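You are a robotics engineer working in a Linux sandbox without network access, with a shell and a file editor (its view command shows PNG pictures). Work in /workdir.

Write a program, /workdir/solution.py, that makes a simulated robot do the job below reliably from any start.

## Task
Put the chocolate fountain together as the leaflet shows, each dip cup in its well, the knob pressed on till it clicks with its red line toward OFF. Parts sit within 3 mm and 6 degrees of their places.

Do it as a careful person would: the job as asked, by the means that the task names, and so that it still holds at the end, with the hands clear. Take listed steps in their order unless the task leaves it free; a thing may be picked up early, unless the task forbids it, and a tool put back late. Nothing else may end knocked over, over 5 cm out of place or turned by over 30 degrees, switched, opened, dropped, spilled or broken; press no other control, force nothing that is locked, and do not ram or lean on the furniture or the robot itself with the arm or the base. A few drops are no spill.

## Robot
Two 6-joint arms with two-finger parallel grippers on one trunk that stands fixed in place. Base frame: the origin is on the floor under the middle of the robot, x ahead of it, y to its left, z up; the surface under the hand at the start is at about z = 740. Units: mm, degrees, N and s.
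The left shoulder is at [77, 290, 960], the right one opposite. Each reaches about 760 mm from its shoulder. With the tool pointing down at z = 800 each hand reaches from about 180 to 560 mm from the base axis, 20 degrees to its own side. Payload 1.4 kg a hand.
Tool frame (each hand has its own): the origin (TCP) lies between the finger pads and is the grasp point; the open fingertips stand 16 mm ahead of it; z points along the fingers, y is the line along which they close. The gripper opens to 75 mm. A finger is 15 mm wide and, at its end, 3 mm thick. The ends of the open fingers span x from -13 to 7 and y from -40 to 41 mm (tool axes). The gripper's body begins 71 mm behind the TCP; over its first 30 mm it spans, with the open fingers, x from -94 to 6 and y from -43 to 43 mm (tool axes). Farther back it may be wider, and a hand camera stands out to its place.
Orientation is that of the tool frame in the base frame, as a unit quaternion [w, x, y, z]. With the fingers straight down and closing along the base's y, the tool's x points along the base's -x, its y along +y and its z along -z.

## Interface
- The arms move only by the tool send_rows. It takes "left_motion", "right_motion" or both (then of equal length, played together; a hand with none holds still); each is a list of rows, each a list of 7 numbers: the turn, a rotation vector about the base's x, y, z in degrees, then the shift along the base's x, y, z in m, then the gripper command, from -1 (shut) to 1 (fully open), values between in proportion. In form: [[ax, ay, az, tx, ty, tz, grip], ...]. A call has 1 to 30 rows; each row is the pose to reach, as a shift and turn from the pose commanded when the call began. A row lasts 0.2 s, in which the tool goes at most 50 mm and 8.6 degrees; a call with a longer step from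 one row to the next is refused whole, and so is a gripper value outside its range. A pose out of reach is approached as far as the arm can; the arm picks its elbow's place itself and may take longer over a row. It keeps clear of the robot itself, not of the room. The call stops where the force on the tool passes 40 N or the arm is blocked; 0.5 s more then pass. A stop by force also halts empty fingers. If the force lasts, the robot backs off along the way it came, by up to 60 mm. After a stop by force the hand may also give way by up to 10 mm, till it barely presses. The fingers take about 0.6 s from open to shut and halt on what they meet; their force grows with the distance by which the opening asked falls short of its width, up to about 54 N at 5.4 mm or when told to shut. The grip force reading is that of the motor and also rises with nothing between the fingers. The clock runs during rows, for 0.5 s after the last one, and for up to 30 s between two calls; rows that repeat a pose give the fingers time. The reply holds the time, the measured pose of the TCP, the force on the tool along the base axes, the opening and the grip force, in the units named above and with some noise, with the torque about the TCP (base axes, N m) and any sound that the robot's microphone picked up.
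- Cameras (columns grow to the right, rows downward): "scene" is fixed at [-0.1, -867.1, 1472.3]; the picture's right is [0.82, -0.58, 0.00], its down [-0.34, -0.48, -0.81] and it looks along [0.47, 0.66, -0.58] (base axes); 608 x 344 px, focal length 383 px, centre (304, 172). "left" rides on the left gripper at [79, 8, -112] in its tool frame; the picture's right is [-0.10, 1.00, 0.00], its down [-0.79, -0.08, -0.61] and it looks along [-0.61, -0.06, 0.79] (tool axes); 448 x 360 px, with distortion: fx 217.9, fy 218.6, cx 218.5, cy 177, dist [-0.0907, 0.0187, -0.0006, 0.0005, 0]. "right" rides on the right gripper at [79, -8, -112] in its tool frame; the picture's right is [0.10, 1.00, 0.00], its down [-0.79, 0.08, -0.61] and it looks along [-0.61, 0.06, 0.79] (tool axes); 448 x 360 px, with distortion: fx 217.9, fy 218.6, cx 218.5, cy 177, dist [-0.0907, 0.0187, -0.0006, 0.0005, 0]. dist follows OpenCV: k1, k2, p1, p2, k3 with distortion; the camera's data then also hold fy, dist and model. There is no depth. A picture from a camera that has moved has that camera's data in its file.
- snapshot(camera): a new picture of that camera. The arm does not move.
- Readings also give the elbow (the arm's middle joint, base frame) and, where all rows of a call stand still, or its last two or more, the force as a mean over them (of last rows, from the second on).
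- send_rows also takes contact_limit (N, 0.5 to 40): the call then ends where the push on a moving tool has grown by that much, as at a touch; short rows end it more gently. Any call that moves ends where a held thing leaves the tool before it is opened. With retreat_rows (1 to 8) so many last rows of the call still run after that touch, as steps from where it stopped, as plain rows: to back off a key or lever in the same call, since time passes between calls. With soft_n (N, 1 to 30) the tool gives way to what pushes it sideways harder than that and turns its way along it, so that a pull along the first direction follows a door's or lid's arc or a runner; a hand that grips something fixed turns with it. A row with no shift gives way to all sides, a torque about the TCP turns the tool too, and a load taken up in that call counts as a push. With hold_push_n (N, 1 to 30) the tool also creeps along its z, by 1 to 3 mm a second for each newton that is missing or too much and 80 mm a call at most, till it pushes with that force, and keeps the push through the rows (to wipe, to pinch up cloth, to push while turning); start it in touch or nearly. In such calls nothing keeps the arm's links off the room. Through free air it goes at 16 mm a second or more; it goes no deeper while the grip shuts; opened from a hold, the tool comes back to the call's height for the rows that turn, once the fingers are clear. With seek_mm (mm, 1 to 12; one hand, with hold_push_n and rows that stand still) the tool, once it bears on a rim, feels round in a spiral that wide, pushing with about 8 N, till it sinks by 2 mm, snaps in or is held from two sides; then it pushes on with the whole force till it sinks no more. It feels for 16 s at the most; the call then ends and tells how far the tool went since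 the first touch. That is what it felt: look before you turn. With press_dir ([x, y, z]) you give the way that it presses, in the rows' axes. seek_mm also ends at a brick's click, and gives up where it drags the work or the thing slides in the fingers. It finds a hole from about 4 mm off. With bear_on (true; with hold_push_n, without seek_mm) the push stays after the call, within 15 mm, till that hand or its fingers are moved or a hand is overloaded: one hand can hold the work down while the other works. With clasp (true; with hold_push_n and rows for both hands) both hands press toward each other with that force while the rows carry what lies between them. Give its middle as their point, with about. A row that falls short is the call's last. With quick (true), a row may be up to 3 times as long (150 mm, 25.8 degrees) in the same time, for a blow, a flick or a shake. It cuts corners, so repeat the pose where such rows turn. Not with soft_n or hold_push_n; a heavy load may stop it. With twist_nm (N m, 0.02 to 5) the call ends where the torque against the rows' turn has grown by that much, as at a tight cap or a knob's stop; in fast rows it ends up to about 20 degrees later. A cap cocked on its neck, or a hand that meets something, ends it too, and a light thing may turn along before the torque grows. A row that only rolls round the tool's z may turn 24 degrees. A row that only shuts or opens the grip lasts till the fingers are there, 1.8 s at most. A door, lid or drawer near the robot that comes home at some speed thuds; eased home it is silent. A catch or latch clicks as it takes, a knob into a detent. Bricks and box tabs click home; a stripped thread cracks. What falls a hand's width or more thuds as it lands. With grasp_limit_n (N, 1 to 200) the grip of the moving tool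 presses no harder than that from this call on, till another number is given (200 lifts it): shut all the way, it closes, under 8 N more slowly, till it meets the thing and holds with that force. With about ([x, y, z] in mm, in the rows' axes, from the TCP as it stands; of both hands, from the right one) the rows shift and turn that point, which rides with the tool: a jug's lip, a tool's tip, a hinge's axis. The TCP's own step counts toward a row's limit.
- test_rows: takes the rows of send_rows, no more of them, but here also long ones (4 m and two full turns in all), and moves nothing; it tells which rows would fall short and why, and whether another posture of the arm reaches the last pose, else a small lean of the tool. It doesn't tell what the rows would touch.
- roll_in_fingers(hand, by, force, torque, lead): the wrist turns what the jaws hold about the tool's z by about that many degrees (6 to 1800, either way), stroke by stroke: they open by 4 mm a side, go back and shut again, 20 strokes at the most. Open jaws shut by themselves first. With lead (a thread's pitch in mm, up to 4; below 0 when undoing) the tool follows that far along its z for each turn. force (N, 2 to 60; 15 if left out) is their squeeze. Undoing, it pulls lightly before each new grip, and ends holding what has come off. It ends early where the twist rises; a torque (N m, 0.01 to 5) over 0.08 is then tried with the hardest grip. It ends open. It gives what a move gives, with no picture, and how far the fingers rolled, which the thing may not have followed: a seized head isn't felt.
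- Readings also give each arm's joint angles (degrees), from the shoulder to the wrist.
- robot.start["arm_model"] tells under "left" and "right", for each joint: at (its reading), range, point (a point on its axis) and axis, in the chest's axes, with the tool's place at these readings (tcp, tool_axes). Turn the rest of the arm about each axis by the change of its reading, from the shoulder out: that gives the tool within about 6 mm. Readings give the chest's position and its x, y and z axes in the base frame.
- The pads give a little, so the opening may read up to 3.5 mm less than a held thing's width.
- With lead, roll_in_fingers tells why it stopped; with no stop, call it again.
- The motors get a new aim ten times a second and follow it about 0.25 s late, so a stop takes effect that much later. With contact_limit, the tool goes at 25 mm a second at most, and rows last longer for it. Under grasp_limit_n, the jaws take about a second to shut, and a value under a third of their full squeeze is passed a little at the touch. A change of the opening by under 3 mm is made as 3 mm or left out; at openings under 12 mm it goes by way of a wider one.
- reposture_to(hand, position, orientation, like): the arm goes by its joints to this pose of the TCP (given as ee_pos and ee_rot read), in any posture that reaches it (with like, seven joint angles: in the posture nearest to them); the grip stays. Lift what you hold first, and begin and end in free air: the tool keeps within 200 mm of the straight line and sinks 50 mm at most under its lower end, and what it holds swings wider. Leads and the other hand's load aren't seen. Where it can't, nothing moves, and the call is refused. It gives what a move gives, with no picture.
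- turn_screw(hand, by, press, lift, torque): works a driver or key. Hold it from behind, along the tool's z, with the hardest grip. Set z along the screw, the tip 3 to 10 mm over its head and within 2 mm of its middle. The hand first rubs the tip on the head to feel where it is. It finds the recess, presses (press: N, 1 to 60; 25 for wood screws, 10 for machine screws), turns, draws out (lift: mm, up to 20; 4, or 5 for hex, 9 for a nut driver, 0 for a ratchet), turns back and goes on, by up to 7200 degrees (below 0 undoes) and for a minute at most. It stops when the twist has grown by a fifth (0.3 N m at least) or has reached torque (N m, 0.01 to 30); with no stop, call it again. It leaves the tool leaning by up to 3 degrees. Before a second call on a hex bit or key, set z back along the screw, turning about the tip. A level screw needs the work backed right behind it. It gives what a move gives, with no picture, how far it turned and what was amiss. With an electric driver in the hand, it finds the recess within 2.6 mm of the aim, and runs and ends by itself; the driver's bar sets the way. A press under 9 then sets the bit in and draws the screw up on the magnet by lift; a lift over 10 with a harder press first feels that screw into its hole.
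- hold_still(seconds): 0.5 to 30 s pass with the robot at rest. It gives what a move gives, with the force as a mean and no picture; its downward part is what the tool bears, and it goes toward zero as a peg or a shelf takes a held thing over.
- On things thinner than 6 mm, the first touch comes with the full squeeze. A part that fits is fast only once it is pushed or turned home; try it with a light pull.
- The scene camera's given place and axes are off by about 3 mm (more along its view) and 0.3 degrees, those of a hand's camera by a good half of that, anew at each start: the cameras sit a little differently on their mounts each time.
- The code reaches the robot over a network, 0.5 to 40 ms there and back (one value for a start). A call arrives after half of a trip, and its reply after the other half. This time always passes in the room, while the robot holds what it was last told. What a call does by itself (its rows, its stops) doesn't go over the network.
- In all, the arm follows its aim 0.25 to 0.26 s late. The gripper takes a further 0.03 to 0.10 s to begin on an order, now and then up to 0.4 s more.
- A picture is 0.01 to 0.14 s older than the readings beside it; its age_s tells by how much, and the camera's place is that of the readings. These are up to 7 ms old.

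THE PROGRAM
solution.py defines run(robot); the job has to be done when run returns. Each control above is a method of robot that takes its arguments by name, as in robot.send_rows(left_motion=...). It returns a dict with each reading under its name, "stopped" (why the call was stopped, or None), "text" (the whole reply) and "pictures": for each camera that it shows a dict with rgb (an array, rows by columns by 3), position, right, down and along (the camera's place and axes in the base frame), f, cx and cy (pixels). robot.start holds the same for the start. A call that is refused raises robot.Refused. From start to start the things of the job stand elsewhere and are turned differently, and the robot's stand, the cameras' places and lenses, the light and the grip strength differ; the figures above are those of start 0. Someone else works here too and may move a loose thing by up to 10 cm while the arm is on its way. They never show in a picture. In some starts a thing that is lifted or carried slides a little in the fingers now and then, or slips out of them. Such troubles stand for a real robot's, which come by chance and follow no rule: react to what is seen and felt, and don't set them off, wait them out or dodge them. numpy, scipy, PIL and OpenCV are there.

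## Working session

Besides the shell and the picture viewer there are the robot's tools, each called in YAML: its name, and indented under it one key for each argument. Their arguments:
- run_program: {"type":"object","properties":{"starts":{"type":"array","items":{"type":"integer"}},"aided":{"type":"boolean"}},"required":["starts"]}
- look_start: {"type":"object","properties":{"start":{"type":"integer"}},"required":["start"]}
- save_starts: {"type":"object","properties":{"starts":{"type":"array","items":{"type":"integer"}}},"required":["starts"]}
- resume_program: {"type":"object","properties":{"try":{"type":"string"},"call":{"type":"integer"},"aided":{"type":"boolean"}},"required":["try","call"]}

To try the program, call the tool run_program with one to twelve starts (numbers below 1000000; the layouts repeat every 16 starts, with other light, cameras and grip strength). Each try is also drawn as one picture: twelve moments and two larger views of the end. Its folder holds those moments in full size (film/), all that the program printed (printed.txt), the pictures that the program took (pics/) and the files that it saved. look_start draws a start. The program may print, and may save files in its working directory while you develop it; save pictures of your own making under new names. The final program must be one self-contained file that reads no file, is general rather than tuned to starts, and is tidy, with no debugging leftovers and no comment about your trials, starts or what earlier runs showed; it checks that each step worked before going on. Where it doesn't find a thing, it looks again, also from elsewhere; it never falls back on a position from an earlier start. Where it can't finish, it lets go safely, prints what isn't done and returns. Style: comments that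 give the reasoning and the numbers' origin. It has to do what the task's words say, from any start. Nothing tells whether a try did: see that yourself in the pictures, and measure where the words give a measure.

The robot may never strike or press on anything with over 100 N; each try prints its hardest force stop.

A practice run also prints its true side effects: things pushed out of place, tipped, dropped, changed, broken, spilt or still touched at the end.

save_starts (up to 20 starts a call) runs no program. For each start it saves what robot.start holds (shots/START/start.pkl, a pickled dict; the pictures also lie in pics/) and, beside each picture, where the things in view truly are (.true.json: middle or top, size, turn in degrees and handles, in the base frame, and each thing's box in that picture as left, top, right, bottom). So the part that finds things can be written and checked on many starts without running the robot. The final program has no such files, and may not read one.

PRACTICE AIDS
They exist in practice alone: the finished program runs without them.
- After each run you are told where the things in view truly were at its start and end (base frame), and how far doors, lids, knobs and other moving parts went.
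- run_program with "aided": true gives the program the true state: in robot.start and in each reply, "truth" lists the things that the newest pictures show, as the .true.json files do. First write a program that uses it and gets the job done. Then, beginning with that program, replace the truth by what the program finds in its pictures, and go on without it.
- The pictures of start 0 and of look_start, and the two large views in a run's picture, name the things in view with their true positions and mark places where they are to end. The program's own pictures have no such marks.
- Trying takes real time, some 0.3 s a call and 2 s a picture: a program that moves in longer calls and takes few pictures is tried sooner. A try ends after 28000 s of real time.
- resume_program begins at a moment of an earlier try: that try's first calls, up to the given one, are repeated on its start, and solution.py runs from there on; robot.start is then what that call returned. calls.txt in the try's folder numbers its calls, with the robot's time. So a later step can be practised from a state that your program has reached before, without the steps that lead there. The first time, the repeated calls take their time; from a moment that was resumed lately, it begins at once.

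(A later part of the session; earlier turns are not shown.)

run_program:
  starts: [16,17,18,19,20,21,22,23,24,25,26,27]
  aided: true

```text
start 16: the program ran to its end; ended at 19 s after 26 calls; force stops 0; side effects: none; picture: runs/008_start16/film.png
truly, at the start (base frame, mm): fountain base middle [504.0, -23.0, 777.0], turned -93.0 degrees; fountain basin middle [408.0, 392.0, 769.0], turned -115.0 degrees; long tower sleeve middle [366.0, 130.0, 762.0], turned 65.0 degrees; large fountain tier middle [644.0, 407.0, 756.0], turned -152.0 degrees; short tower sleeve middle [484.0, 204.0, 755.0], turned 178.0 degrees; medium fountain tier middle [325.0, -284.0, 756.0], turned 108.0 degrees; short tower sleeve middle [338.0, -97.0, 755.0], turned 59.0 degrees; small fountain tier middle [397.0, -472.0, 756.0], turned -35.0 degrees; fountain auger middle [653.0, -320.0, 864.0], turned -113.0 degrees; fountain crown middle [401.0, 238.0, 753.0], turned 143.0 degrees; pink dip cup middle [506.0, -383.0, 763.0], turned -25.0 degrees; teal dip cup middle [621.0, -531.0, 763.0], turned -4.0 degrees; yellow dip cup middle [426.0, -230.0, 763.0], turned 7.0 degrees; purple dip cup middle [545.0, -301.0, 763.0], turned -55.0 degrees; control knob middle [342.0, -19.0, 749.0], turned -53.0 degrees; fountain leaflet middle [729.0, 72.0, 873.0], turned -90.0 degrees
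truly, at the end (base frame, mm): fountain base middle [504.0, -23.0, 777.0], turned -93.0 degrees; fountain basin middle [408.0, 392.0, 769.0], turned -115.0 degrees; long tower sleeve middle [366.0, 130.0, 762.0], turned 65.0 degrees; large fountain tier middle [644.0, 407.0, 756.0], turned -152.0 degrees; short tower sleeve middle [484.0, 204.0, 755.0], turned 178.0 degrees; medium fountain tier middle [325.0, -284.0, 756.0], turned 108.0 degrees; short tower sleeve middle [338.0, -97.0, 755.0], turned 59.0 degrees; small fountain tier middle [397.0, -472.0, 756.0], turned -35.0 degrees; fountain crown middle [401.0, 238.0, 753.0], turned 143.0 degrees; pink dip cup middle [506.0, -383.0, 763.0], turned -25.0 degrees; teal dip cup middle [621.0, -531.0, 763.0], turned -4.0 degrees; yellow dip cup middle [426.0, -230.0, 763.0], turned 7.0 degrees; purple dip cup middle [545.0, -301.0, 763.0], turned -55.0 degrees; control knob middle [342.0, -19.0, 749.0], turned -53.0 degrees; fountain leaflet middle [729.0, 72.0, 873.0], turned -90.0 degrees

start 17: the program ran to its end; ended at 19 s after 26 calls; force stops 0; side effects: none; picture: runs/008_start17/film.png
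truly, at the start (base frame, mm): fountain base middle [494.0, -15.0, 777.0], turned -92.0 degrees; fountain basin middle [358.0, 434.0, 769.0], turned -139.0 degrees; long tower sleeve middle [565.0, 363.0, 762.0], turned -114.0 degrees; large fountain tier middle [714.0, 410.0, 756.0], turned -30.0 degrees; short tower sleeve middle [510.0, 208.0, 755.0], turned 32.0 degrees; medium fountain tier middle [298.0, -221.0, 756.0], turned -127.0 degrees; short tower sleeve middle [324.0, -87.0, 755.0], turned 83.0 degrees; small fountain tier middle [356.0, -360.0, 756.0], turned -54.0 degrees; fountain auger middle [585.0, -305.0, 864.0], turned -90.0 degrees; fountain crown middle [330.0, 92.0, 753.0], turned -96.0 degrees; pink dip cup middle [463.0, -293.0, 763.0], turned 5.0 degrees; teal dip cup middle [601.0, -430.0, 763.0], turned -8.0 degrees; yellow dip cup middle [425.0, -226.0, 763.0], turned 0.0 degrees; purple dip cup middle [696.0, -296.0, 763.0], turned 139.0 degrees; control knob middle [300.0, 231.0, 749.0], turned -67.0 degrees; auger holder middle [585.0, -305.0, 770.0], turned -90.0 degrees
truly, at the end (base frame, mm): fountain base middle [494.0, -15.0, 777.0], turned -92.0 degrees; fountain basin middle [358.0, 434.0, 769.0], turned -139.0 degrees; long tower sleeve middle [565.0, 363.0, 762.0], turned -114.0 degrees; large fountain tier middle [714.0, 410.0, 756.0], turned -30.0 degrees; short tower sleeve middle [510.0, 208.0, 755.0], turned 32.0 degrees; medium fountain tier middle [298.0, -221.0, 756.0], turned -127.0 degrees; short tower sleeve middle [324.0, -87.0, 755.0], turned 83.0 degrees; small fountain tier middle [356.0, -360.0, 756.0], turned -54.0 degrees; fountain auger middle [585.0, -305.0, 864.0], turned -90.0 degrees; pink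 dip cup middle [463.0, -293.0, 763.0], turned 5.0 degrees; teal dip cup middle [601.0, -430.0, 763.0], turned -8.0 degrees; yellow dip cup middle [425.0, -226.0, 763.0], turned 0.0 degrees; purple dip cup middle [696.0, -296.0, 763.0], turned 139.0 degrees; control knob middle [300.0, 231.0, 749.0], turned -67.0 degrees

start 18: the program ran to its end; ended at 19 s after 26 calls; force stops 0; side effects: none; picture: runs/008_start18/film.png
truly, at the start (base frame, mm): fountain base middle [525.0, 80.0, 777.0], turned -90.0 degrees; fountain basin middle [424.0, 385.0, 769.0], turned -85.0 degrees; long tower sleeve middle [553.0, 297.0, 762.0], turned -106.0 degrees; large fountain tier middle [617.0, 441.0, 756.0], turned 97.0 degrees; short tower sleeve middle [677.0, 203.0, 755.0], turned -1.0 degrees; medium fountain tier middle [383.0, -154.0, 756.0], turned 110.0 degrees; short tower sleeve middle [375.0, -14.0, 755.0], turned 134.0 degrees; small fountain tier middle [417.0, -274.0, 756.0], turned 92.0 degrees; fountain auger middle [558.0, -310.0, 864.0], turned -102.0 degrees; fountain crown middle [374.0, 210.0, 753.0], turned -58.0 degrees; pink dip cup middle [426.0, -403.0, 763.0], turned 83.0 degrees; teal dip cup middle [498.0, -172.0, 763.0], turned 85.0 degrees; yellow dip cup middle [551.0, -410.0, 763.0], turned -8.0 degrees; purple dip cup middle [662.0, -75.0, 763.0], turned 21.0 degrees; control knob middle [675.0, 55.0, 749.0], turned 46.0 degrees; auger holder middle [558.0, -310.0, 770.0], turned -102.0 degrees
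truly, at the end (base frame, mm): fountain base middle [525.0, 80.0, 777.0], turned -90.0 degrees; fountain basin middle [424.0, 385.0, 769.0], turned -85.0 degrees; long tower sleeve middle [553.0, 297.0, 762.0], turned -106.0 degrees; large fountain tier middle [617.0, 441.0, 756.0], turned 97.0 degrees; short tower sleeve middle [677.0, 203.0, 755.0], turned -1.0 degrees; medium fountain tier middle [383.0, -154.0, 756.0], turned 110.0 degrees; short tower sleeve middle [375.0, -14.0, 755.0], turned 134.0 degrees; small fountain tier middle [417.0, -274.0, 756.0], turned 92.0 degrees; fountain auger middle [558.0, -310.0, 864.0], turned -102.0 degrees; fountain crown middle [374.0, 210.0, 753.0], turned -58.0 degrees; pink dip cup middle [426.0, -403.0, 763.0], turned 83.0 degrees; teal dip cup middle [498.0, -172.0, 763.0], turned 85.0 degrees; yellow dip cup middle [551.0, -410.0, 763.0], turned -8.0 degrees; purple dip cup middle [662.0, -75.0, 763.0], turned 21.0 degrees; control knob middle [675.0, 55.0, 749.0], turned 46.0 degrees; auger holder middle [558.0, -310.0, 770.0], turned -102.0 degrees

start 19: the program ran to its end; ended at 18 s after 26 calls; force stops 0; side effects: none; picture: runs/008_start19/film.png
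truly, at the start (base frame, mm): fountain base middle [498.0, 71.0, 777.0], turned -93.0 degrees; fountain basin middle [384.0, 367.0, 769.0], turned -159.0 degrees; long tower sleeve middle [349.0, 193.0, 762.0], turned 84.0 degrees; large fountain tier middle [579.0, 399.0, 756.0], turned -86.0 degrees; short tower sleeve middle [701.0, 274.0, 755.0], turned 157.0 degrees; medium fountain tier middle [327.0, -196.0, 756.0], turned -34.0 degrees; short tower sleeve middle [324.0, -27.0, 755.0], turned -67.0 degrees; small fountain tier middle [371.0, -447.0, 756.0], turned 114.0 degrees; fountain auger middle [644.0, -285.0, 864.0], turned -102.0 degrees; fountain crown middle [283.0, 99.0, 753.0], turned -56.0 degrees; pink dip cup middle [569.0, -434.0, 763.0], turned -94.0 degrees; teal dip cup middle [358.0, -318.0, 763.0], turned -104.0 degrees; yellow dip cup middle [451.0, -237.0, 763.0], turned 34.0 degrees; purple dip cup middle [537.0, -277.0, 763.0], turned -133.0 degrees; control knob middle [532.0, -133.0, 749.0], turned -77.0 degrees; auger holder middle [644.0, -285.0, 770.0], turned -102.0 degrees
truly, at the end (base frame, mm): fountain base middle [498.0, 71.0, 777.0], turned -93.0 degrees; fountain basin middle [384.0, 367.0, 769.0], turned -159.0 degrees; long tower sleeve middle [349.0, 193.0, 762.0], turned 84.0 degrees; large fountain tier middle [579.0, 399.0, 756.0], turned -86.0 degrees; short tower sleeve middle [701.0, 274.0, 755.0], turned 157.0 degrees; medium fountain tier middle [327.0, -196.0, 756.0], turned -34.0 degrees; short tower sleeve middle [324.0, -27.0, 755.0], turned -67.0 degrees; small fountain tier middle [371.0, -447.0, 756.0], turned 114.0 degrees; fountain crown middle [283.0, 99.0, 753.0], turned -56.0 degrees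; pink dip cup middle [569.0, -434.0, 763.0], turned -94.0 degrees; teal dip cup middle [358.0, -318.0, 763.0], turned -104.0 degrees; yellow dip cup middle [451.0, -237.0, 763.0], turned 34.0 degrees; purple dip cup middle [537.0, -277.0, 763.0], turned -133.0 degrees; control knob middle [532.0, -133.0, 749.0], turned -77.0 degrees; fountain leaflet middle [740.0, 10.0, 873.0], turned -91.0 degrees

start 20: the program ran to its end; ended at 19 s after 26 calls; force stops 0; side effects: none; picture: runs/008_start20/film.png
truly, at the start (base frame, mm): fountain base middle [511.0, -24.0, 777.0], turned -93.0 degrees; fountain basin middle [341.0, 335.0, 769.0], turned -64.0 degrees; long tower sleeve middle [496.0, 280.0, 762.0], turned 61.0 degrees; large fountain tier middle [523.0, 436.0, 756.0], turned 12.0 degrees; short tower sleeve middle [586.0, 262.0, 755.0], turned -94.0 degrees; medium fountain tier middle [393.0, -309.0, 756.0], turned -154.0 degrees; short tower sleeve middle [363.0, -96.0, 755.0], turned -159.0 degrees; small fountain tier middle [344.0, -539.0, 756.0], turned -46.0 degrees; fountain auger middle [676.0, -297.0, 864.0], turned -84.0 degrees; fountain crown middle [342.0, 10.0, 753.0], turned 99.0 degrees; pink dip cup middle [485.0, -536.0, 763.0], turned 8.0 degrees; teal dip cup middle [684.0, -450.0, 763.0], turned -164.0 degrees; yellow dip cup middle [511.0, -272.0, 763.0], turned 84.0 degrees; purple dip cup middle [456.0, -455.0, 763.0], turned 167.0 degrees; control knob middle [323.0, 85.0, 749.0], turned 65.0 degrees
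truly, at the end (base frame, mm): fountain base middle [511.0, -24.0, 777.0], turned -93.0 degrees; fountain basin middle [341.0, 335.0, 769.0], turned -64.0 degrees; long tower sleeve middle [496.0, 280.0, 762.0], turned 61.0 degrees; large fountain tier middle [523.0, 436.0, 756.0], turned 12.0 degrees; short tower sleeve middle [586.0, 262.0, 755.0], turned -94.0 degrees; medium fountain tier middle [393.0, -309.0, 756.0], turned -154.0 degrees; short tower sleeve middle [363.0, -96.0, 755.0], turned -159.0 degrees; fountain auger middle [676.0, -297.0, 864.0], turned -84.0 degrees; fountain crown middle [342.0, 10.0, 753.0], turned 99.0 degrees; teal dip cup middle [684.0, -450.0, 763.0], turned -164.0 degrees; yellow dip cup middle [511.0, -272.0, 763.0], turned 84.0 degrees; control knob middle [323.0, 85.0, 749.0], turned 65.0 degrees; fountain leaflet middle [752.0, -15.0, 873.0], turned -95.0 degrees

start 21: the program ran to its end; ended at 18 s after 26 calls; force stops 0; side effects: none; picture: runs/008_start21/film.png
truly, at the start (base frame, mm): fountain base middle [506.0, -70.0, 777.0], turned -90.0 degrees; fountain basin middle [375.0, 205.0, 769.0], turned 100.0 degrees; long tower sleeve middle [566.0, 150.0, 762.0], turned -68.0 degrees; large fountain tier middle [752.0, 290.0, 756.0], turned 6.0 degrees; short tower sleeve middle [392.0, 362.0, 755.0], turned -152.0 degrees; medium fountain tier middle [330.0, -339.0, 756.0], turned -10.0 degrees; short tower sleeve middle [357.0, -174.0, 755.0], turned 140.0 degrees; small fountain tier middle [366.0, -528.0, 756.0], turned 140.0 degrees; fountain auger middle [604.0, -447.0, 864.0], turned -104.0 degrees; fountain crown middle [326.0, 68.0, 753.0], turned -21.0 degrees;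 pink dip cup middle [493.0, -421.0, 763.0], turned -21.0 degrees; teal dip cup middle [466.0, -535.0, 763.0], turned -168.0 degrees; yellow dip cup middle [438.0, -337.0, 763.0], turned -137.0 degrees; purple dip cup middle [552.0, -298.0, 763.0], turned 39.0 degrees; control knob middle [339.0, -52.0, 749.0], turned -25.0 degrees; auger holder middle [604.0, -447.0, 770.0], turned -104.0 degrees
truly, at the end (base frame, mm): fountain base middle [506.0, -70.0, 777.0], turned -90.0 degrees; fountain basin middle [375.0, 205.0, 769.0], turned 100.0 degrees; long tower sleeve middle [566.0, 150.0, 762.0], turned -68.0 degrees; large fountain tier middle [752.0, 290.0, 756.0], turned 6.0 degrees; short tower sleeve middle [392.0, 362.0, 755.0], turned -152.0 degrees; medium fountain tier middle [330.0, -339.0, 756.0], turned -10.0 degrees; short tower sleeve middle [357.0, -174.0, 755.0], turned 140.0 degrees; small fountain tier middle [366.0, -528.0, 756.0], turned 140.0 degrees; fountain auger middle [604.0, -447.0, 864.0], turned -104.0 degrees; fountain crown middle [326.0, 68.0, 753.0], turned -21.0 degrees; pink dip cup middle [493.0, -421.0, 763.0], turned -21.0 degrees; teal dip cup middle [466.0, -535.0, 763.0], turned -168.0 degrees; yellow dip cup middle [438.0, -337.0, 763.0], turned -137.0 degrees; purple dip cup middle [552.0, -298.0, 763.0], turned 39.0 degrees; control knob middle [339.0, -52.0, 749.0], turned -25.0 degrees; fountain leaflet middle [746.0, -24.0, 873.0], turned -96.0 degrees

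start 22: the program ran to its end; ended at 19 s after 26 calls; force stops 0; side effects: none; picture: runs/008_start22/film.png
truly, at the start (base frame, mm): fountain base middle [563.0, -4.0, 777.0], turned 91.0 degrees; fountain basin middle [493.0, 361.0, 769.0], turned 122.0 degrees; long tower sleeve middle [490.0, 210.0, 762.0], turned -94.0 degrees; large fountain tier middle [680.0, 279.0, 756.0], turned -180.0 degrees; short tower sleeve middle [424.0, 181.0, 755.0], turned 13.0 degrees; medium fountain tier middle [420.0, -258.0, 756.0], turned -90.0 degrees; short tower sleeve middle [424.0, -98.0, 755.0], turned 85.0 degrees; small fountain tier middle [461.0, -388.0, 756.0], turned -179.0 degrees; fountain auger middle [651.0, -392.0, 864.0], turned -88.0 degrees; fountain crown middle [349.0, 159.0, 753.0], turned -107.0 degrees; pink dip cup middle [561.0, -387.0, 763.0], turned -82.0 degrees; teal dip cup middle [456.0, -505.0, 763.0], turned -2.0 degrees; yellow dip cup middle [522.0, -267.0, 763.0], turned -126.0 degrees; purple dip cup middle [618.0, -229.0, 763.0], turned 104.0 degrees; control knob middle [389.0, -154.0, 749.0], turned -4.0 degrees; auger holder middle [651.0, -392.0, 770.0], turned -88.0 degrees
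truly, at the end (base frame, mm): fountain base middle [563.0, -4.0, 777.0], turned 91.0 degrees; fountain basin middle [493.0, 361.0, 769.0], turned 122.0 degrees; long tower sleeve middle [490.0, 210.0, 762.0], turned -94.0 degrees; large fountain tier middle [680.0, 279.0, 756.0], turned -180.0 degrees; short tower sleeve middle [424.0, 181.0, 755.0], turned 13.0 degrees; medium fountain tier middle [420.0, -258.0, 756.0], turned -90.0 degrees; short tower sleeve middle [424.0, -98.0, 755.0], turned 85.0 degrees; small fountain tier middle [461.0, -388.0, 756.0], turned -179.0 degrees; fountain auger middle [651.0, -392.0, 864.0], turned -88.0 degrees; fountain crown middle [349.0, 159.0, 753.0], turned -107.0 degrees; pink dip cup middle [561.0, -387.0, 763.0], turned -82.0 degrees; teal dip cup middle [456.0, -505.0, 763.0], turned -2.0 degrees; yellow dip cup middle [522.0, -267.0, 763.0], turned -126.0 degrees; purple dip cup middle [618.0, -229.0, 763.0], turned 104.0 degrees; control knob middle [389.0, -154.0, 749.0], turned -4.0 degrees; fountain leaflet middle [795.0, -45.0, 873.0], turned -85.0 degrees

start 23: the program ran to its end; ended at 18 s after 26 calls; force stops 0; side effects: none; picture: runs/008_start23/film.png
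truly, at the start (base frame, mm): fountain base middle [511.0, 23.0, 777.0], turned -97.0 degrees; fountain basin middle [393.0, 420.0, 769.0], turned 66.0 degrees; long tower sleeve middle [713.0, 255.0, 762.0], turned -4.0 degrees; large fountain tier middle [664.0, 402.0, 756.0], turned 46.0 degrees; short tower sleeve middle [417.0, 272.0, 755.0], turned -115.0 degrees; medium fountain tier middle [367.0, -225.0, 756.0], turned 106.0 degrees; short tower sleeve middle [334.0, -54.0, 755.0], turned 167.0 degrees; small fountain tier middle [298.0, -379.0, 756.0], turned -134.0 degrees; fountain auger middle [588.0, -248.0, 864.0], turned -93.0 degrees; fountain crown middle [322.0, 191.0, 753.0], turned -96.0 degrees; pink dip cup middle [445.0, -371.0, 763.0], turned 93.0 degrees; teal dip cup middle [445.0, -440.0, 763.0], turned -84.0 degrees; yellow dip cup middle [623.0, -366.0, 763.0], turned -56.0 degrees; purple dip cup middle [497.0, -205.0, 763.0], turned 153.0 degrees; control knob middle [302.0, 49.0, 749.0], turned -52.0 degrees; auger holder middle [588.0, -248.0, 770.0], turned -93.0 degrees
truly, at the end (base frame, mm): fountain base middle [511.0, 23.0, 777.0], turned -97.0 degrees; fountain basin middle [393.0, 420.0, 769.0], turned 66.0 degrees; long tower sleeve middle [713.0, 255.0, 762.0], turned -4.0 degrees; large fountain tier middle [664.0, 402.0, 756.0], turned 46.0 degrees; short tower sleeve middle [417.0, 272.0, 755.0], turned -115.0 degrees; medium fountain tier middle [367.0, -225.0, 756.0], turned 106.0 degrees; short tower sleeve middle [334.0, -54.0, 755.0], turned 167.0 degrees; fountain auger middle [588.0, -248.0, 864.0], turned -93.0 degrees; fountain crown middle [322.0, 191.0, 753.0], turned -96.0 degrees; pink dip cup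 middle [445.0, -371.0, 763.0], turned 93.0 degrees; teal dip cup middle [445.0, -440.0, 763.0], turned -84.0 degrees; yellow dip cup middle [623.0, -366.0, 763.0], turned -56.0 degrees; purple dip cup middle [497.0, -205.0, 763.0], turned 153.0 degrees; control knob middle [302.0, 49.0, 749.0], turned -52.0 degrees; auger holder middle [588.0, -248.0, 770.0], turned -93.0 degrees; fountain leaflet middle [745.0, -29.0, 873.0], turned -90.0 degrees

start 24: the program ran to its end; ended at 19 s after 26 calls; force stops 0; side effects: none; picture: runs/008_start24/film.png
truly, at the start (base frame, mm): fountain base middle [492.0, 100.0, 777.0], turned -91.0 degrees; fountain basin middle [404.0, 399.0, 769.0], turned -118.0 degrees; long tower sleeve middle [293.0, 108.0, 762.0], turned -96.0 degrees; large fountain tier middle [664.0, 353.0, 756.0], turned 10.0 degrees; short tower sleeve middle [536.0, 552.0, 755.0], turned 1.0 degrees; medium fountain tier middle [316.0, -119.0, 756.0], turned 68.0 degrees; short tower sleeve middle [299.0, 3.0, 755.0], turned -81.0 degrees; small fountain tier middle [340.0, -304.0, 756.0], turned 59.0 degrees; fountain auger middle [519.0, -242.0, 864.0], turned -90.0 degrees; fountain crown middle [338.0, 232.0, 753.0], turned 142.0 degrees; pink dip cup middle [438.0, -458.0, 763.0], turned 20.0 degrees; teal dip cup middle [672.0, -254.0, 763.0], turned -142.0 degrees; yellow dip cup middle [543.0, -372.0, 763.0], turned -130.0 degrees; purple dip cup middle [565.0, -121.0, 763.0], turned 80.0 degrees; control knob middle [358.0, 99.0, 749.0], turned -98.0 degrees; auger holder middle [519.0, -242.0, 770.0], turned -90.0 degrees
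truly, at the end (base frame, mm): fountain base middle [492.0, 100.0, 777.0], turned -91.0 degrees; fountain basin middle [404.0, 399.0, 769.0], turned -118.0 degrees; long tower sleeve middle [293.0, 108.0, 762.0], turned -96.0 degrees; large fountain tier middle [664.0, 353.0, 756.0], turned 10.0 degrees; short tower sleeve middle [536.0, 552.0, 755.0], turned 1.0 degrees; medium fountain tier middle [316.0, -119.0, 756.0], turned 68.0 degrees; short tower sleeve middle [299.0, 3.0, 755.0], turned -81.0 degrees; small fountain tier middle [340.0, -304.0, 756.0], turned 59.0 degrees; fountain auger middle [519.0, -242.0, 864.0], turned -90.0 degrees; fountain crown middle [338.0, 232.0, 753.0], turned 142.0 degrees; pink dip cup middle [438.0, -458.0, 763.0], turned 20.0 degrees; teal dip cup middle [672.0, -254.0, 763.0], turned -142.0 degrees; yellow dip cup middle [543.0, -372.0, 763.0], turned -130.0 degrees; purple dip cup middle [565.0, -121.0, 763.0], turned 80.0 degrees; control knob middle [358.0, 99.0, 749.0], turned -98.0 degrees; auger holder middle [519.0, -242.0, 770.0], turned -90.0 degrees

start 25: the program ran to its end; ended at 19 s after 26 calls; force stops 0; side effects: none; picture: runs/008_start25/film.png
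truly, at the start (base frame, mm): fountain base middle [505.0, -94.0, 777.0], turned -91.0 degrees; fountain basin middle [345.0, 321.0, 769.0], turned -94.0 degrees; long tower sleeve middle [441.0, 164.0, 762.0], turned -115.0 degrees; large fountain tier middle [592.0, 268.0, 756.0], turned 167.0 degrees; short tower sleeve middle [358.0, 120.0, 755.0], turned 61.0 degrees; medium fountain tier middle [334.0, -244.0, 756.0], turned -172.0 degrees; short tower sleeve middle [565.0, -348.0, 755.0], turned -68.0 degrees; small fountain tier middle [689.0, -502.0, 756.0], turned -18.0 degrees; fountain auger middle [675.0, -386.0, 864.0], turned -80.0 degrees; fountain crown middle [470.0, 259.0, 753.0], turned -92.0 degrees; pink dip cup middle [460.0, -519.0, 763.0], turned 63.0 degrees; teal dip cup middle [374.0, -530.0, 763.0], turned -69.0 degrees; yellow dip cup middle [470.0, -315.0, 763.0], turned -101.0 degrees; purple dip cup middle [420.0, -420.0, 763.0], turned -12.0 degrees; control knob middle [294.0, -14.0, 749.0], turned -144.0 degrees
truly, at the end (base frame, mm): fountain base middle [505.0, -94.0, 777.0], turned -91.0 degrees; fountain basin middle [345.0, 321.0, 769.0], turned -94.0 degrees; long tower sleeve middle [441.0, 164.0, 762.0], turned -115.0 degrees; large fountain tier middle [592.0, 268.0, 756.0], turned 167.0 degrees; short tower sleeve middle [358.0, 120.0, 755.0], turned 61.0 degrees; medium fountain tier middle [334.0, -244.0, 756.0], turned -172.0 degrees; short tower sleeve middle [565.0, -348.0, 755.0], turned -68.0 degrees; small fountain tier middle [689.0, -502.0, 756.0], turned -18.0 degrees; fountain auger middle [675.0, -386.0, 864.0], turned -80.0 degrees; fountain crown middle [470.0, 259.0, 753.0], turned -92.0 degrees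; pink dip cup middle [460.0, -519.0, 763.0], turned 63.0 degrees; teal dip cup middle [374.0, -530.0, 763.0], turned -69.0 degrees; yellow dip cup middle [470.0, -315.0, 763.0], turned -101.0 degrees; purple dip cup middle [420.0, -420.0, 763.0], turned -12.0 degrees; control knob middle [294.0, -14.0, 749.0], turned -144.0 degrees; fountain leaflet middle [749.0, -59.0, 873.0], turned -82.0 degrees

start 26: the program ran to its end; ended at 18 s after 26 calls; force stops 0; side effects: none; picture: runs/008_start26/film.png
truly, at the start (base frame, mm): fountain base middle [500.0, 19.0, 777.0], turned -86.0 degrees; fountain basin middle [371.0, 361.0, 769.0], turned 24.0 degrees; long tower sleeve middle [530.0, 226.0, 762.0], turned -98.0 degrees; large fountain tier middle [628.0, 413.0, 756.0], turned -172.0 degrees; short tower sleeve middle [604.0, 263.0, 755.0], turned -12.0 degrees; medium fountain tier middle [398.0, -227.0, 756.0], turned -140.0 degrees; short tower sleeve middle [331.0, 7.0, 755.0], turned -63.0 degrees; small fountain tier middle [362.0, -371.0, 756.0], turned 93.0 degrees; fountain auger middle [587.0, -293.0, 864.0], turned -88.0 degrees; fountain crown middle [352.0, 140.0, 753.0], turned -79.0 degrees; pink dip cup middle [732.0, -294.0, 763.0], turned -168.0 degrees; teal dip cup middle [506.0, -387.0, 763.0], turned 99.0 degrees; yellow dip cup middle [643.0, -393.0, 763.0], turned 79.0 degrees; purple dip cup middle [571.0, -195.0, 763.0], turned -88.0 degrees; control knob middle [343.0, -127.0, 749.0], turned -84.0 degrees; auger holder middle [587.0, -293.0, 770.0], turned -88.0 degrees
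truly, at the end (base frame, mm): fountain base middle [500.0, 19.0, 777.0], turned -86.0 degrees; fountain basin middle [371.0, 361.0, 769.0], turned 24.0 degrees; long tower sleeve middle [530.0, 226.0, 762.0], turned -98.0 degrees; large fountain tier middle [628.0, 413.0, 756.0], turned -172.0 degrees; short tower sleeve middle [604.0, 263.0, 755.0], turned -12.0 degrees; medium fountain tier middle [398.0, -227.0, 756.0], turned -140.0 degrees; short tower sleeve middle [331.0, 7.0, 755.0], turned -63.0 degrees; small fountain tier middle [362.0, -371.0, 756.0], turned 93.0 degrees; fountain auger middle [587.0, -293.0, 864.0], turned -88.0 degrees; fountain crown middle [352.0, 140.0, 753.0], turned -79.0 degrees; pink dip cup middle [732.0, -294.0, 763.0], turned -168.0 degrees; teal dip cup middle [506.0, -387.0, 763.0], turned 99.0 degrees; yellow dip cup middle [643.0, -393.0, 763.0], turned 79.0 degrees; purple dip cup middle [571.0, -195.0, 763.0], turned -88.0 degrees; auger holder middle [587.0, -293.0, 770.0], turned -88.0 degrees; fountain leaflet middle [775.0, 19.0, 873.0], turned -84.0 degrees

start 27: the program ran to its end; ended at 19 s after 26 calls; force stops 0; side effects: none; picture: runs/008_start27/film.png
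truly, at the start (base frame, mm): fountain base middle [483.0, 84.0, 777.0], turned -90.0 degrees; fountain basin middle [315.0, 367.0, 769.0], turned -5.0 degrees; long tower sleeve middle [530.0, 504.0, 762.0], turned -14.0 degrees; large fountain tier middle [647.0, 358.0, 756.0], turned -27.0 degrees; short tower sleeve middle [459.0, 343.0, 755.0], turned 32.0 degrees; medium fountain tier middle [278.0, -121.0, 756.0], turned -95.0 degrees; short tower sleeve middle [444.0, -306.0, 755.0], turned 43.0 degrees; small fountain tier middle [265.0, -261.0, 756.0], turned -86.0 degrees; fountain auger middle [537.0, -249.0, 864.0], turned -99.0 degrees; fountain crown middle [310.0, 200.0, 753.0], turned -167.0 degrees; pink dip cup middle [382.0, -206.0, 763.0], turned 69.0 degrees; teal dip cup middle [367.0, -282.0, 763.0], turned -167.0 degrees; yellow dip cup middle [624.0, -363.0, 763.0], turned -66.0 degrees; purple dip cup middle [542.0, -148.0, 763.0], turned -157.0 degrees; control knob middle [276.0, -35.0, 749.0], turned -62.0 degrees; auger holder middle [537.0, -249.0, 770.0], turned -99.0 degrees
truly, at the end (base frame, mm): fountain base middle [483.0, 84.0, 777.0], turned -90.0 degrees; fountain basin middle [315.0, 367.0, 769.0], turned -5.0 degrees; long tower sleeve middle [530.0, 504.0, 762.0], turned -14.0 degrees; large fountain tier middle [647.0, 358.0, 756.0], turned -27.0 degrees; short tower sleeve middle [459.0, 343.0, 755.0], turned 32.0 degrees; medium fountain tier middle [278.0, -121.0, 756.0], turned -95.0 degrees; short tower sleeve middle [444.0, -306.0, 755.0], turned 43.0 degrees; small fountain tier middle [265.0, -261.0, 756.0], turned -86.0 degrees; fountain crown middle [310.0, 200.0, 753.0], turned -167.0 degrees; pink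 dip cup middle [382.0, -206.0, 763.0], turned 69.0 degrees; teal dip cup middle [367.0, -282.0, 763.0], turned -167.0 degrees; yellow dip cup middle [624.0, -363.0, 763.0], turned -66.0 degrees; purple dip cup middle [542.0, -148.0, 763.0], turned -157.0 degrees; auger holder middle [537.0, -249.0, 770.0], turned -99.0 degrees; fountain leaflet middle [718.0, 36.0, 873.0], turned -92.0 degrees
```

run_program:
  starts: [28,29,30,31]
  aided: true

```text
start 28: the program ran to its end; ended at 19 s after 26 calls; force stops 0; side effects: none; picture: runs/009_start28/film.png
truly, at the start (base frame, mm): fountain base middle [489.0, -104.0, 777.0], turned -92.0 degrees; fountain basin middle [376.0, 250.0, 769.0], turned 164.0 degrees; long tower sleeve middle [517.0, 122.0, 762.0], turned -78.0 degrees; large fountain tier middle [656.0, 259.0, 756.0], turned 63.0 degrees; short tower sleeve middle [623.0, 121.0, 755.0], turned -180.0 degrees; medium fountain tier middle [524.0, -336.0, 756.0], turned -93.0 degrees; short tower sleeve middle [336.0, -261.0, 755.0], turned 24.0 degrees; small fountain tier middle [344.0, -470.0, 756.0], turned 14.0 degrees; fountain auger middle [582.0, -470.0, 864.0], turned -92.0 degrees; fountain crown middle [341.0, -113.0, 753.0], turned 21.0 degrees; pink dip cup middle [382.0, -596.0, 763.0], turned -85.0 degrees; teal dip cup middle [745.0, -422.0, 763.0], turned 24.0 degrees; yellow dip cup middle [475.0, -584.0, 763.0], turned -1.0 degrees; purple dip cup middle [419.0, -343.0, 763.0], turned -24.0 degrees; control knob middle [620.0, -99.0, 749.0], turned -105.0 degrees; auger holder middle [582.0, -470.0, 770.0], turned -92.0 degrees
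truly, at the end (base frame, mm): fountain base middle [489.0, -104.0, 777.0], turned -92.0 degrees; fountain basin middle [376.0, 250.0, 769.0], turned 164.0 degrees; long tower sleeve middle [517.0, 122.0, 762.0], turned -78.0 degrees; large fountain tier middle [656.0, 259.0, 756.0], turned 63.0 degrees; short tower sleeve middle [623.0, 121.0, 755.0], turned -180.0 degrees; medium fountain tier middle [524.0, -336.0, 756.0], turned -93.0 degrees; short tower sleeve middle [336.0, -261.0, 755.0], turned 24.0 degrees; small fountain tier middle [344.0, -470.0, 756.0], turned 14.0 degrees; fountain auger middle [582.0, -470.0, 864.0], turned -92.0 degrees; fountain crown middle [341.0, -113.0, 753.0], turned 21.0 degrees; pink dip cup middle [382.0, -596.0, 763.0], turned -85.0 degrees; teal dip cup middle [745.0, -422.0, 763.0], turned 24.0 degrees; yellow dip cup middle [475.0, -584.0, 763.0], turned -1.0 degrees; purple dip cup middle [419.0, -343.0, 763.0], turned -24.0 degrees; control knob middle [620.0, -99.0, 749.0], turned -105.0 degrees; fountain leaflet middle [766.0, -148.0, 873.0], turned -95.0 degrees

start 29: the program ran to its end; ended at 18 s after 26 calls; force stops 0; side effects: none; picture: runs/009_start29/film.png
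truly, at the start (base frame, mm): fountain base middle [507.0, 32.0, 777.0], turned -100.0 degrees; fountain basin middle [349.0, 380.0, 769.0], turned -125.0 degrees; long tower sleeve middle [731.0, 256.0, 762.0], turned 131.0 degrees; large fountain tier middle [544.0, 405.0, 756.0], turned -73.0 degrees; short tower sleeve middle [628.0, 266.0, 755.0], turned -76.0 degrees; medium fountain tier middle [327.0, -171.0, 756.0], turned -176.0 degrees; short tower sleeve middle [297.0, -56.0, 755.0], turned -33.0 degrees; small fountain tier middle [405.0, -345.0, 756.0], turned 8.0 degrees; fountain auger middle [612.0, -346.0, 864.0], turned -92.0 degrees; fountain crown middle [345.0, 189.0, 753.0], turned 4.0 degrees; pink dip cup middle [594.0, -191.0, 763.0], turned -97.0 degrees; teal dip cup middle [621.0, -475.0, 763.0], turned 131.0 degrees; yellow dip cup middle [470.0, -236.0, 763.0], turned -92.0 degrees; purple dip cup middle [521.0, -348.0, 763.0], turned 38.0 degrees; control knob middle [367.0, 50.0, 749.0], turned 82.0 degrees; auger holder middle [612.0, -346.0, 770.0], turned -92.0 degrees
truly, at the end (base frame, mm): fountain base middle [507.0, 32.0, 777.0], turned -100.0 degrees; fountain basin middle [349.0, 380.0, 769.0], turned -125.0 degrees; long tower sleeve middle [731.0, 256.0, 762.0], turned 131.0 degrees; large fountain tier middle [544.0, 405.0, 756.0], turned -73.0 degrees; short tower sleeve middle [628.0, 266.0, 755.0], turned -76.0 degrees; medium fountain tier middle [327.0, -171.0, 756.0], turned -176.0 degrees; short tower sleeve middle [297.0, -56.0, 755.0], turned -33.0 degrees; small fountain tier middle [405.0, -345.0, 756.0], turned 8.0 degrees; fountain auger middle [612.0, -346.0, 864.0], turned -92.0 degrees; pink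 dip cup middle [594.0, -191.0, 763.0], turned -97.0 degrees; teal dip cup middle [621.0, -475.0, 763.0], turned 131.0 degrees; yellow dip cup middle [470.0, -236.0, 763.0], turned -92.0 degrees; purple dip cup middle [521.0, -348.0, 763.0], turned 38.0 degrees; control knob middle [367.0, 50.0, 749.0], turned 82.0 degrees; fountain leaflet middle [761.0, -52.0, 873.0], turned -94.0 degrees

start 30: the program ran to its end; ended at 18 s after 26 calls; force stops 0; side effects: none; picture: runs/009_start30/film.png
truly, at the start (base frame, mm): fountain base middle [514.0, -26.0, 777.0], turned -97.0 degrees; fountain basin middle [391.0, 342.0, 769.0], turned -107.0 degrees; long tower sleeve middle [564.0, 197.0, 762.0], turned -17.0 degrees; large fountain tier middle [589.0, 318.0, 756.0], turned -105.0 degrees; short tower sleeve middle [423.0, 192.0, 755.0], turned -54.0 degrees; medium fountain tier middle [322.0, -304.0, 756.0], turned -39.0 degrees; short tower sleeve middle [322.0, -36.0, 755.0], turned 142.0 degrees; small fountain tier middle [324.0, -491.0, 756.0], turned 103.0 degrees; fountain auger middle [564.0, -357.0, 864.0], turned -86.0 degrees; fountain crown middle [321.0, 183.0, 753.0], turned 93.0 degrees; pink dip cup middle [473.0, -358.0, 763.0], turned -20.0 degrees; teal dip cup middle [567.0, -483.0, 763.0], turned -140.0 degrees; yellow dip cup middle [440.0, -485.0, 763.0], turned -67.0 degrees; purple dip cup middle [510.0, -264.0, 763.0], turned 25.0 degrees; control knob middle [350.0, 76.0, 749.0], turned -81.0 degrees; auger holder middle [564.0, -357.0, 770.0], turned -86.0 degrees
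truly, at the end (base frame, mm): fountain base middle [514.0, -26.0, 777.0], turned -97.0 degrees; fountain basin middle [391.0, 342.0, 769.0], turned -107.0 degrees; long tower sleeve middle [564.0, 197.0, 762.0], turned -17.0 degrees; large fountain tier middle [589.0, 318.0, 756.0], turned -105.0 degrees; short tower sleeve middle [423.0, 192.0, 755.0], turned -54.0 degrees; medium fountain tier middle [322.0, -304.0, 756.0], turned -39.0 degrees; short tower sleeve middle [322.0, -36.0, 755.0], turned 142.0 degrees; small fountain tier middle [324.0, -491.0, 756.0], turned 103.0 degrees; fountain crown middle [321.0, 183.0, 753.0], turned 93.0 degrees; pink dip cup middle [473.0, -358.0, 763.0], turned -20.0 degrees; yellow dip cup middle [440.0, -485.0, 763.0], turned -67.0 degrees; purple dip cup middle [510.0, -264.0, 763.0], turned 25.0 degrees; fountain leaflet middle [753.0, -151.0, 873.0], turned -95.0 degrees

start 31: the program ran to its end; ended at 19 s after 26 calls; force stops 0; side effects: none; picture: runs/009_start31/film.png
truly, at the start (base frame, mm): fountain base middle [494.0, -165.0, 777.0], turned -91.0 degrees; fountain basin middle [366.0, 153.0, 769.0], turned 121.0 degrees; long tower sleeve middle [519.0, 122.0, 762.0], turned 70.0 degrees; large fountain tier middle [619.0, 221.0, 756.0], turned -89.0 degrees; short tower sleeve middle [681.0, 18.0, 755.0], turned 47.0 degrees; medium fountain tier middle [326.0, -457.0, 756.0], turned -25.0 degrees; short tower sleeve middle [332.0, -142.0, 755.0], turned 144.0 degrees; small fountain tier middle [480.0, -399.0, 756.0], turned 108.0 degrees; fountain auger middle [592.0, -485.0, 864.0], turned -98.0 degrees; fountain crown middle [325.0, -6.0, 753.0], turned -81.0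 degrees; pink dip cup middle [479.0, -647.0, 763.0], turned 53.0 degrees; teal dip cup middle [438.0, -537.0, 763.0], turned -97.0 degrees; yellow dip cup middle [329.0, -660.0, 763.0], turned 29.0 degrees; purple dip cup middle [361.0, -279.0, 763.0], turned 85.0 degrees; control knob middle [323.0, -219.0, 749.0], turned -144.0 degrees
truly, at the end (base frame, mm): fountain base middle [494.0, -165.0, 777.0], turned -91.0 degrees; fountain basin middle [366.0, 153.0, 769.0], turned 121.0 degrees; long tower sleeve middle [519.0, 122.0, 762.0], turned 70.0 degrees; large fountain tier middle [619.0, 221.0, 756.0], turned -89.0 degrees; short tower sleeve middle [681.0, 18.0, 755.0], turned 47.0 degrees; medium fountain tier middle [326.0, -457.0, 756.0], turned -25.0 degrees; short tower sleeve middle [332.0, -142.0, 755.0], turned 144.0 degrees; small fountain tier middle [480.0, -399.0, 756.0], turned 108.0 degrees; fountain auger middle [592.0, -485.0, 864.0], turned -98.0 degrees; fountain crown middle [325.0, -6.0, 753.0], turned -81.0 degrees; pink dip cup middle [479.0, -647.0, 763.0], turned 53.0 degrees; teal dip cup middle [438.0, -537.0, 763.0], turned -97.0 degrees; yellow dip cup middle [329.0, -660.0, 763.0], turned 29.0 degrees; purple dip cup middle [361.0, -279.0, 763.0], turned 85.0 degrees; control knob middle [323.0, -219.0, 749.0], turned -144.0 degrees
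```

```bash
cd /workdir; ls; ls src dev runs; cat src/s1_kin.py
```

```text
dev
mont.py
pics
runs
shots
solution.py
src
start0
tab.py
v
dev:
004_start0_x.pkl
004_start0_xx.pkl
004_start4_x.pkl
004_start4_xx.pkl
base0.py
base1.py
base2.py
e1.py
e2.py
e3.py
e4.py
e5.py
fake.py
fit0.py
fit1.py
fit2.py
fit3.py
fit4.py
fit5.py
kin.py
off.py
t1.py

runs:
002_start2
003_start0
004_start0
004_start4
005_start0
006_start0
007_start0
008_start16
008_start17
008_start18
008_start19
008_start20
008_start21
008_start22
008_start23
008_start24
008_start25
008_start26
008_start27
009_start28
009_start29
009_start30
009_start31

src:
s1_kin.py
import copy
import itertools

import cv2
import numpy as np
from scipy.spatial.transform import Rotation

TABLE_Z = 740.0
UP = np.array([0.0, 0.0, 1.0])
SIDES = ("left", "right")


# ---------------------------------------------------------------- geometry

def turn(vector):
    """Rotation matrix of a rotation vector in degrees."""
    return cv2.Rodrigues(np.radians(np.asarray(vector, float)))[0]


def turn_vector(matrix):
    return Rotation.from_matrix(matrix).as_rotvec(degrees=True)


def about_z(angle):
    return turn([0.0, 0.0, angle])


def wrap(angle):
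    return (angle + 180.0) % 360.0 - 180.0


def bearing(vector):
    return float(np.degrees(np.arctan2(vector[1], vector[0])))


def unit(vectors):
    return vectors / (np.linalg.norm(vectors, axis=-1, keepdims=True) + 1e-12)


class Pose:
    """A frame: origin p in mm, axes as the columns of R."""

    def __init__(self, p, R=None):
        self.p = np.array(p, float)
        self.R = np.eye(3) if R is None else np.array(R, float)

    def __matmul__(self, other):
        return Pose(self.p + self.R @ other.p, self.R @ other.R)

    def inverse(self):
        return Pose(-self.R.T @ self.p, self.R.T)

    def to_world(self, points):
        return np.asarray(points, float) @ self.R.T + self.p

    def to_local(self, points):
        return (np.asarray(points, float) - self.p) @ self.R

    def shifted(self, shift):
        return Pose(self.p + shift, self.R)

    def twisted(self, twist):
        """Shifted by twist[:3] and turned by twist[3:] about its own origin."""
        return Pose(self.p + twist[:3], turn(twist[3:]) @ self.R)

    def twist_to(self, other):
        return np.r_[other.p - self.p, turn_vector(other.R @ self.R.T)]

    def lean(self):
        return float(np.degrees(np.arccos(np.clip(self.R[2, 2], -1.0, 1.0))))


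def tool_axes(heading, tilt):
    """Jaws level, fingers tilted from straight down toward the heading."""
    return about_z(heading) @ turn([0.0, -tilt, 0.0]) @ np.diag([-1.0, 1.0, -1.0])


# -------------------------------------------------------------- kinematics

class Chain:
    """One arm's kinematics. Lengths and joint ranges are those of arm_model.

    The angles are: heading of the arm's plane, shoulder, elbow and wrist
    pitch (as the robot reads them), side swing and roll of the wrist.
    """

    SHOULDER, UPPER, FORE, WRIST, HAND, TCP_OFFSET = 20.0, 264.0, 252.3, 73.9, 166.4, 44.0
    STRAIGHT = 13.76  # elbow reading at which upper arm and forearm are in line
    LOW = np.array([-140.0, -88.0, 14.0, -88.0, -88.0, -118.0])
    HIGH = np.array([140.0, 118.0, 175.0, 88.0, 88.0, 118.0])

    def __init__(self, foot):
        self.foot = np.array(foot, float)

    def frames(self, q):
        """The frame after each joint, and the TCP's pose."""
        steps = (([0, 0, 0], [0, 0, q[0]]),
                 ([self.SHOULDER, 0, 0], [0, q[1] - 90.0, 0]),
                 ([self.UPPER, 0, 0], [0, q[2] - self.STRAIGHT, 0]),
                 ([self.FORE, 0, 0], [0, q[3] + self.STRAIGHT, 0]),
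                 ([self.WRIST, 0, 0], [0, 0, q[4]]),
                 ([0, 0, 0], [q[5], 0, 0]))
        frame, frames = Pose(self.foot), []
        for shift, rotation in steps:
            frame = frame @ Pose(shift, turn(rotation))
            frames.append(frame)
        tool = Pose([self.HAND, 0, -self.TCP_OFFSET], [[0, 0, 1], [0, 1, 0], [-1, 0, 0]])
        return frames, frame @ tool

    def pose(self, q):
        return self.frames(q)[1]

    def solve(self, pose):
        """Elbow-up joint angles for a TCP pose, or None beyond full stretch."""
        wrist = pose.to_world([-self.TCP_OFFSET, 0.0, -self.HAND]) - self.foot
        heading = bearing(wrist)
        axes = about_z(-heading) @ pose.R
        pitch = np.degrees(np.arctan2(-axes[2, 2], axes[0, 2]))
        swing = np.degrees(np.arcsin(np.clip(axes[1, 2], -1.0, 1.0)))
        jaws = about_z(-swing) @ turn([0.0, -pitch, 0.0]) @ axes[:, 1]
        roll = np.degrees(np.arctan2(jaws[2], jaws[1]))
        out = np.hypot(*wrist[:2]) - self.SHOULDER - self.WRIST * np.cos(np.radians(pitch))
        rise = wrist[2] + self.WRIST * np.sin(np.radians(pitch))
        cosine = (out**2 + rise**2 - self.UPPER**2 - self.FORE**2) / (2 * self.UPPER * self.FORE)
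        if abs(cosine) >= 1.0:
            return None
        bend = np.arccos(cosine)
        lift = np.arctan2(rise, out) + np.arctan2(self.FORE * np.sin(bend),
                                                  self.UPPER + self.FORE * cosine)
        shoulder, elbow = 90.0 - np.degrees(lift), np.degrees(bend) + self.STRAIGHT
        return np.array([heading, shoulder, elbow, pitch + 90.0 - shoulder - elbow, swing, roll])

    def margin(self, q):
        """Degrees left to the nearest joint limit."""
        return -99.0 if q is None else float(np.minimum(q - self.LOW, self.HIGH - q).min())
```

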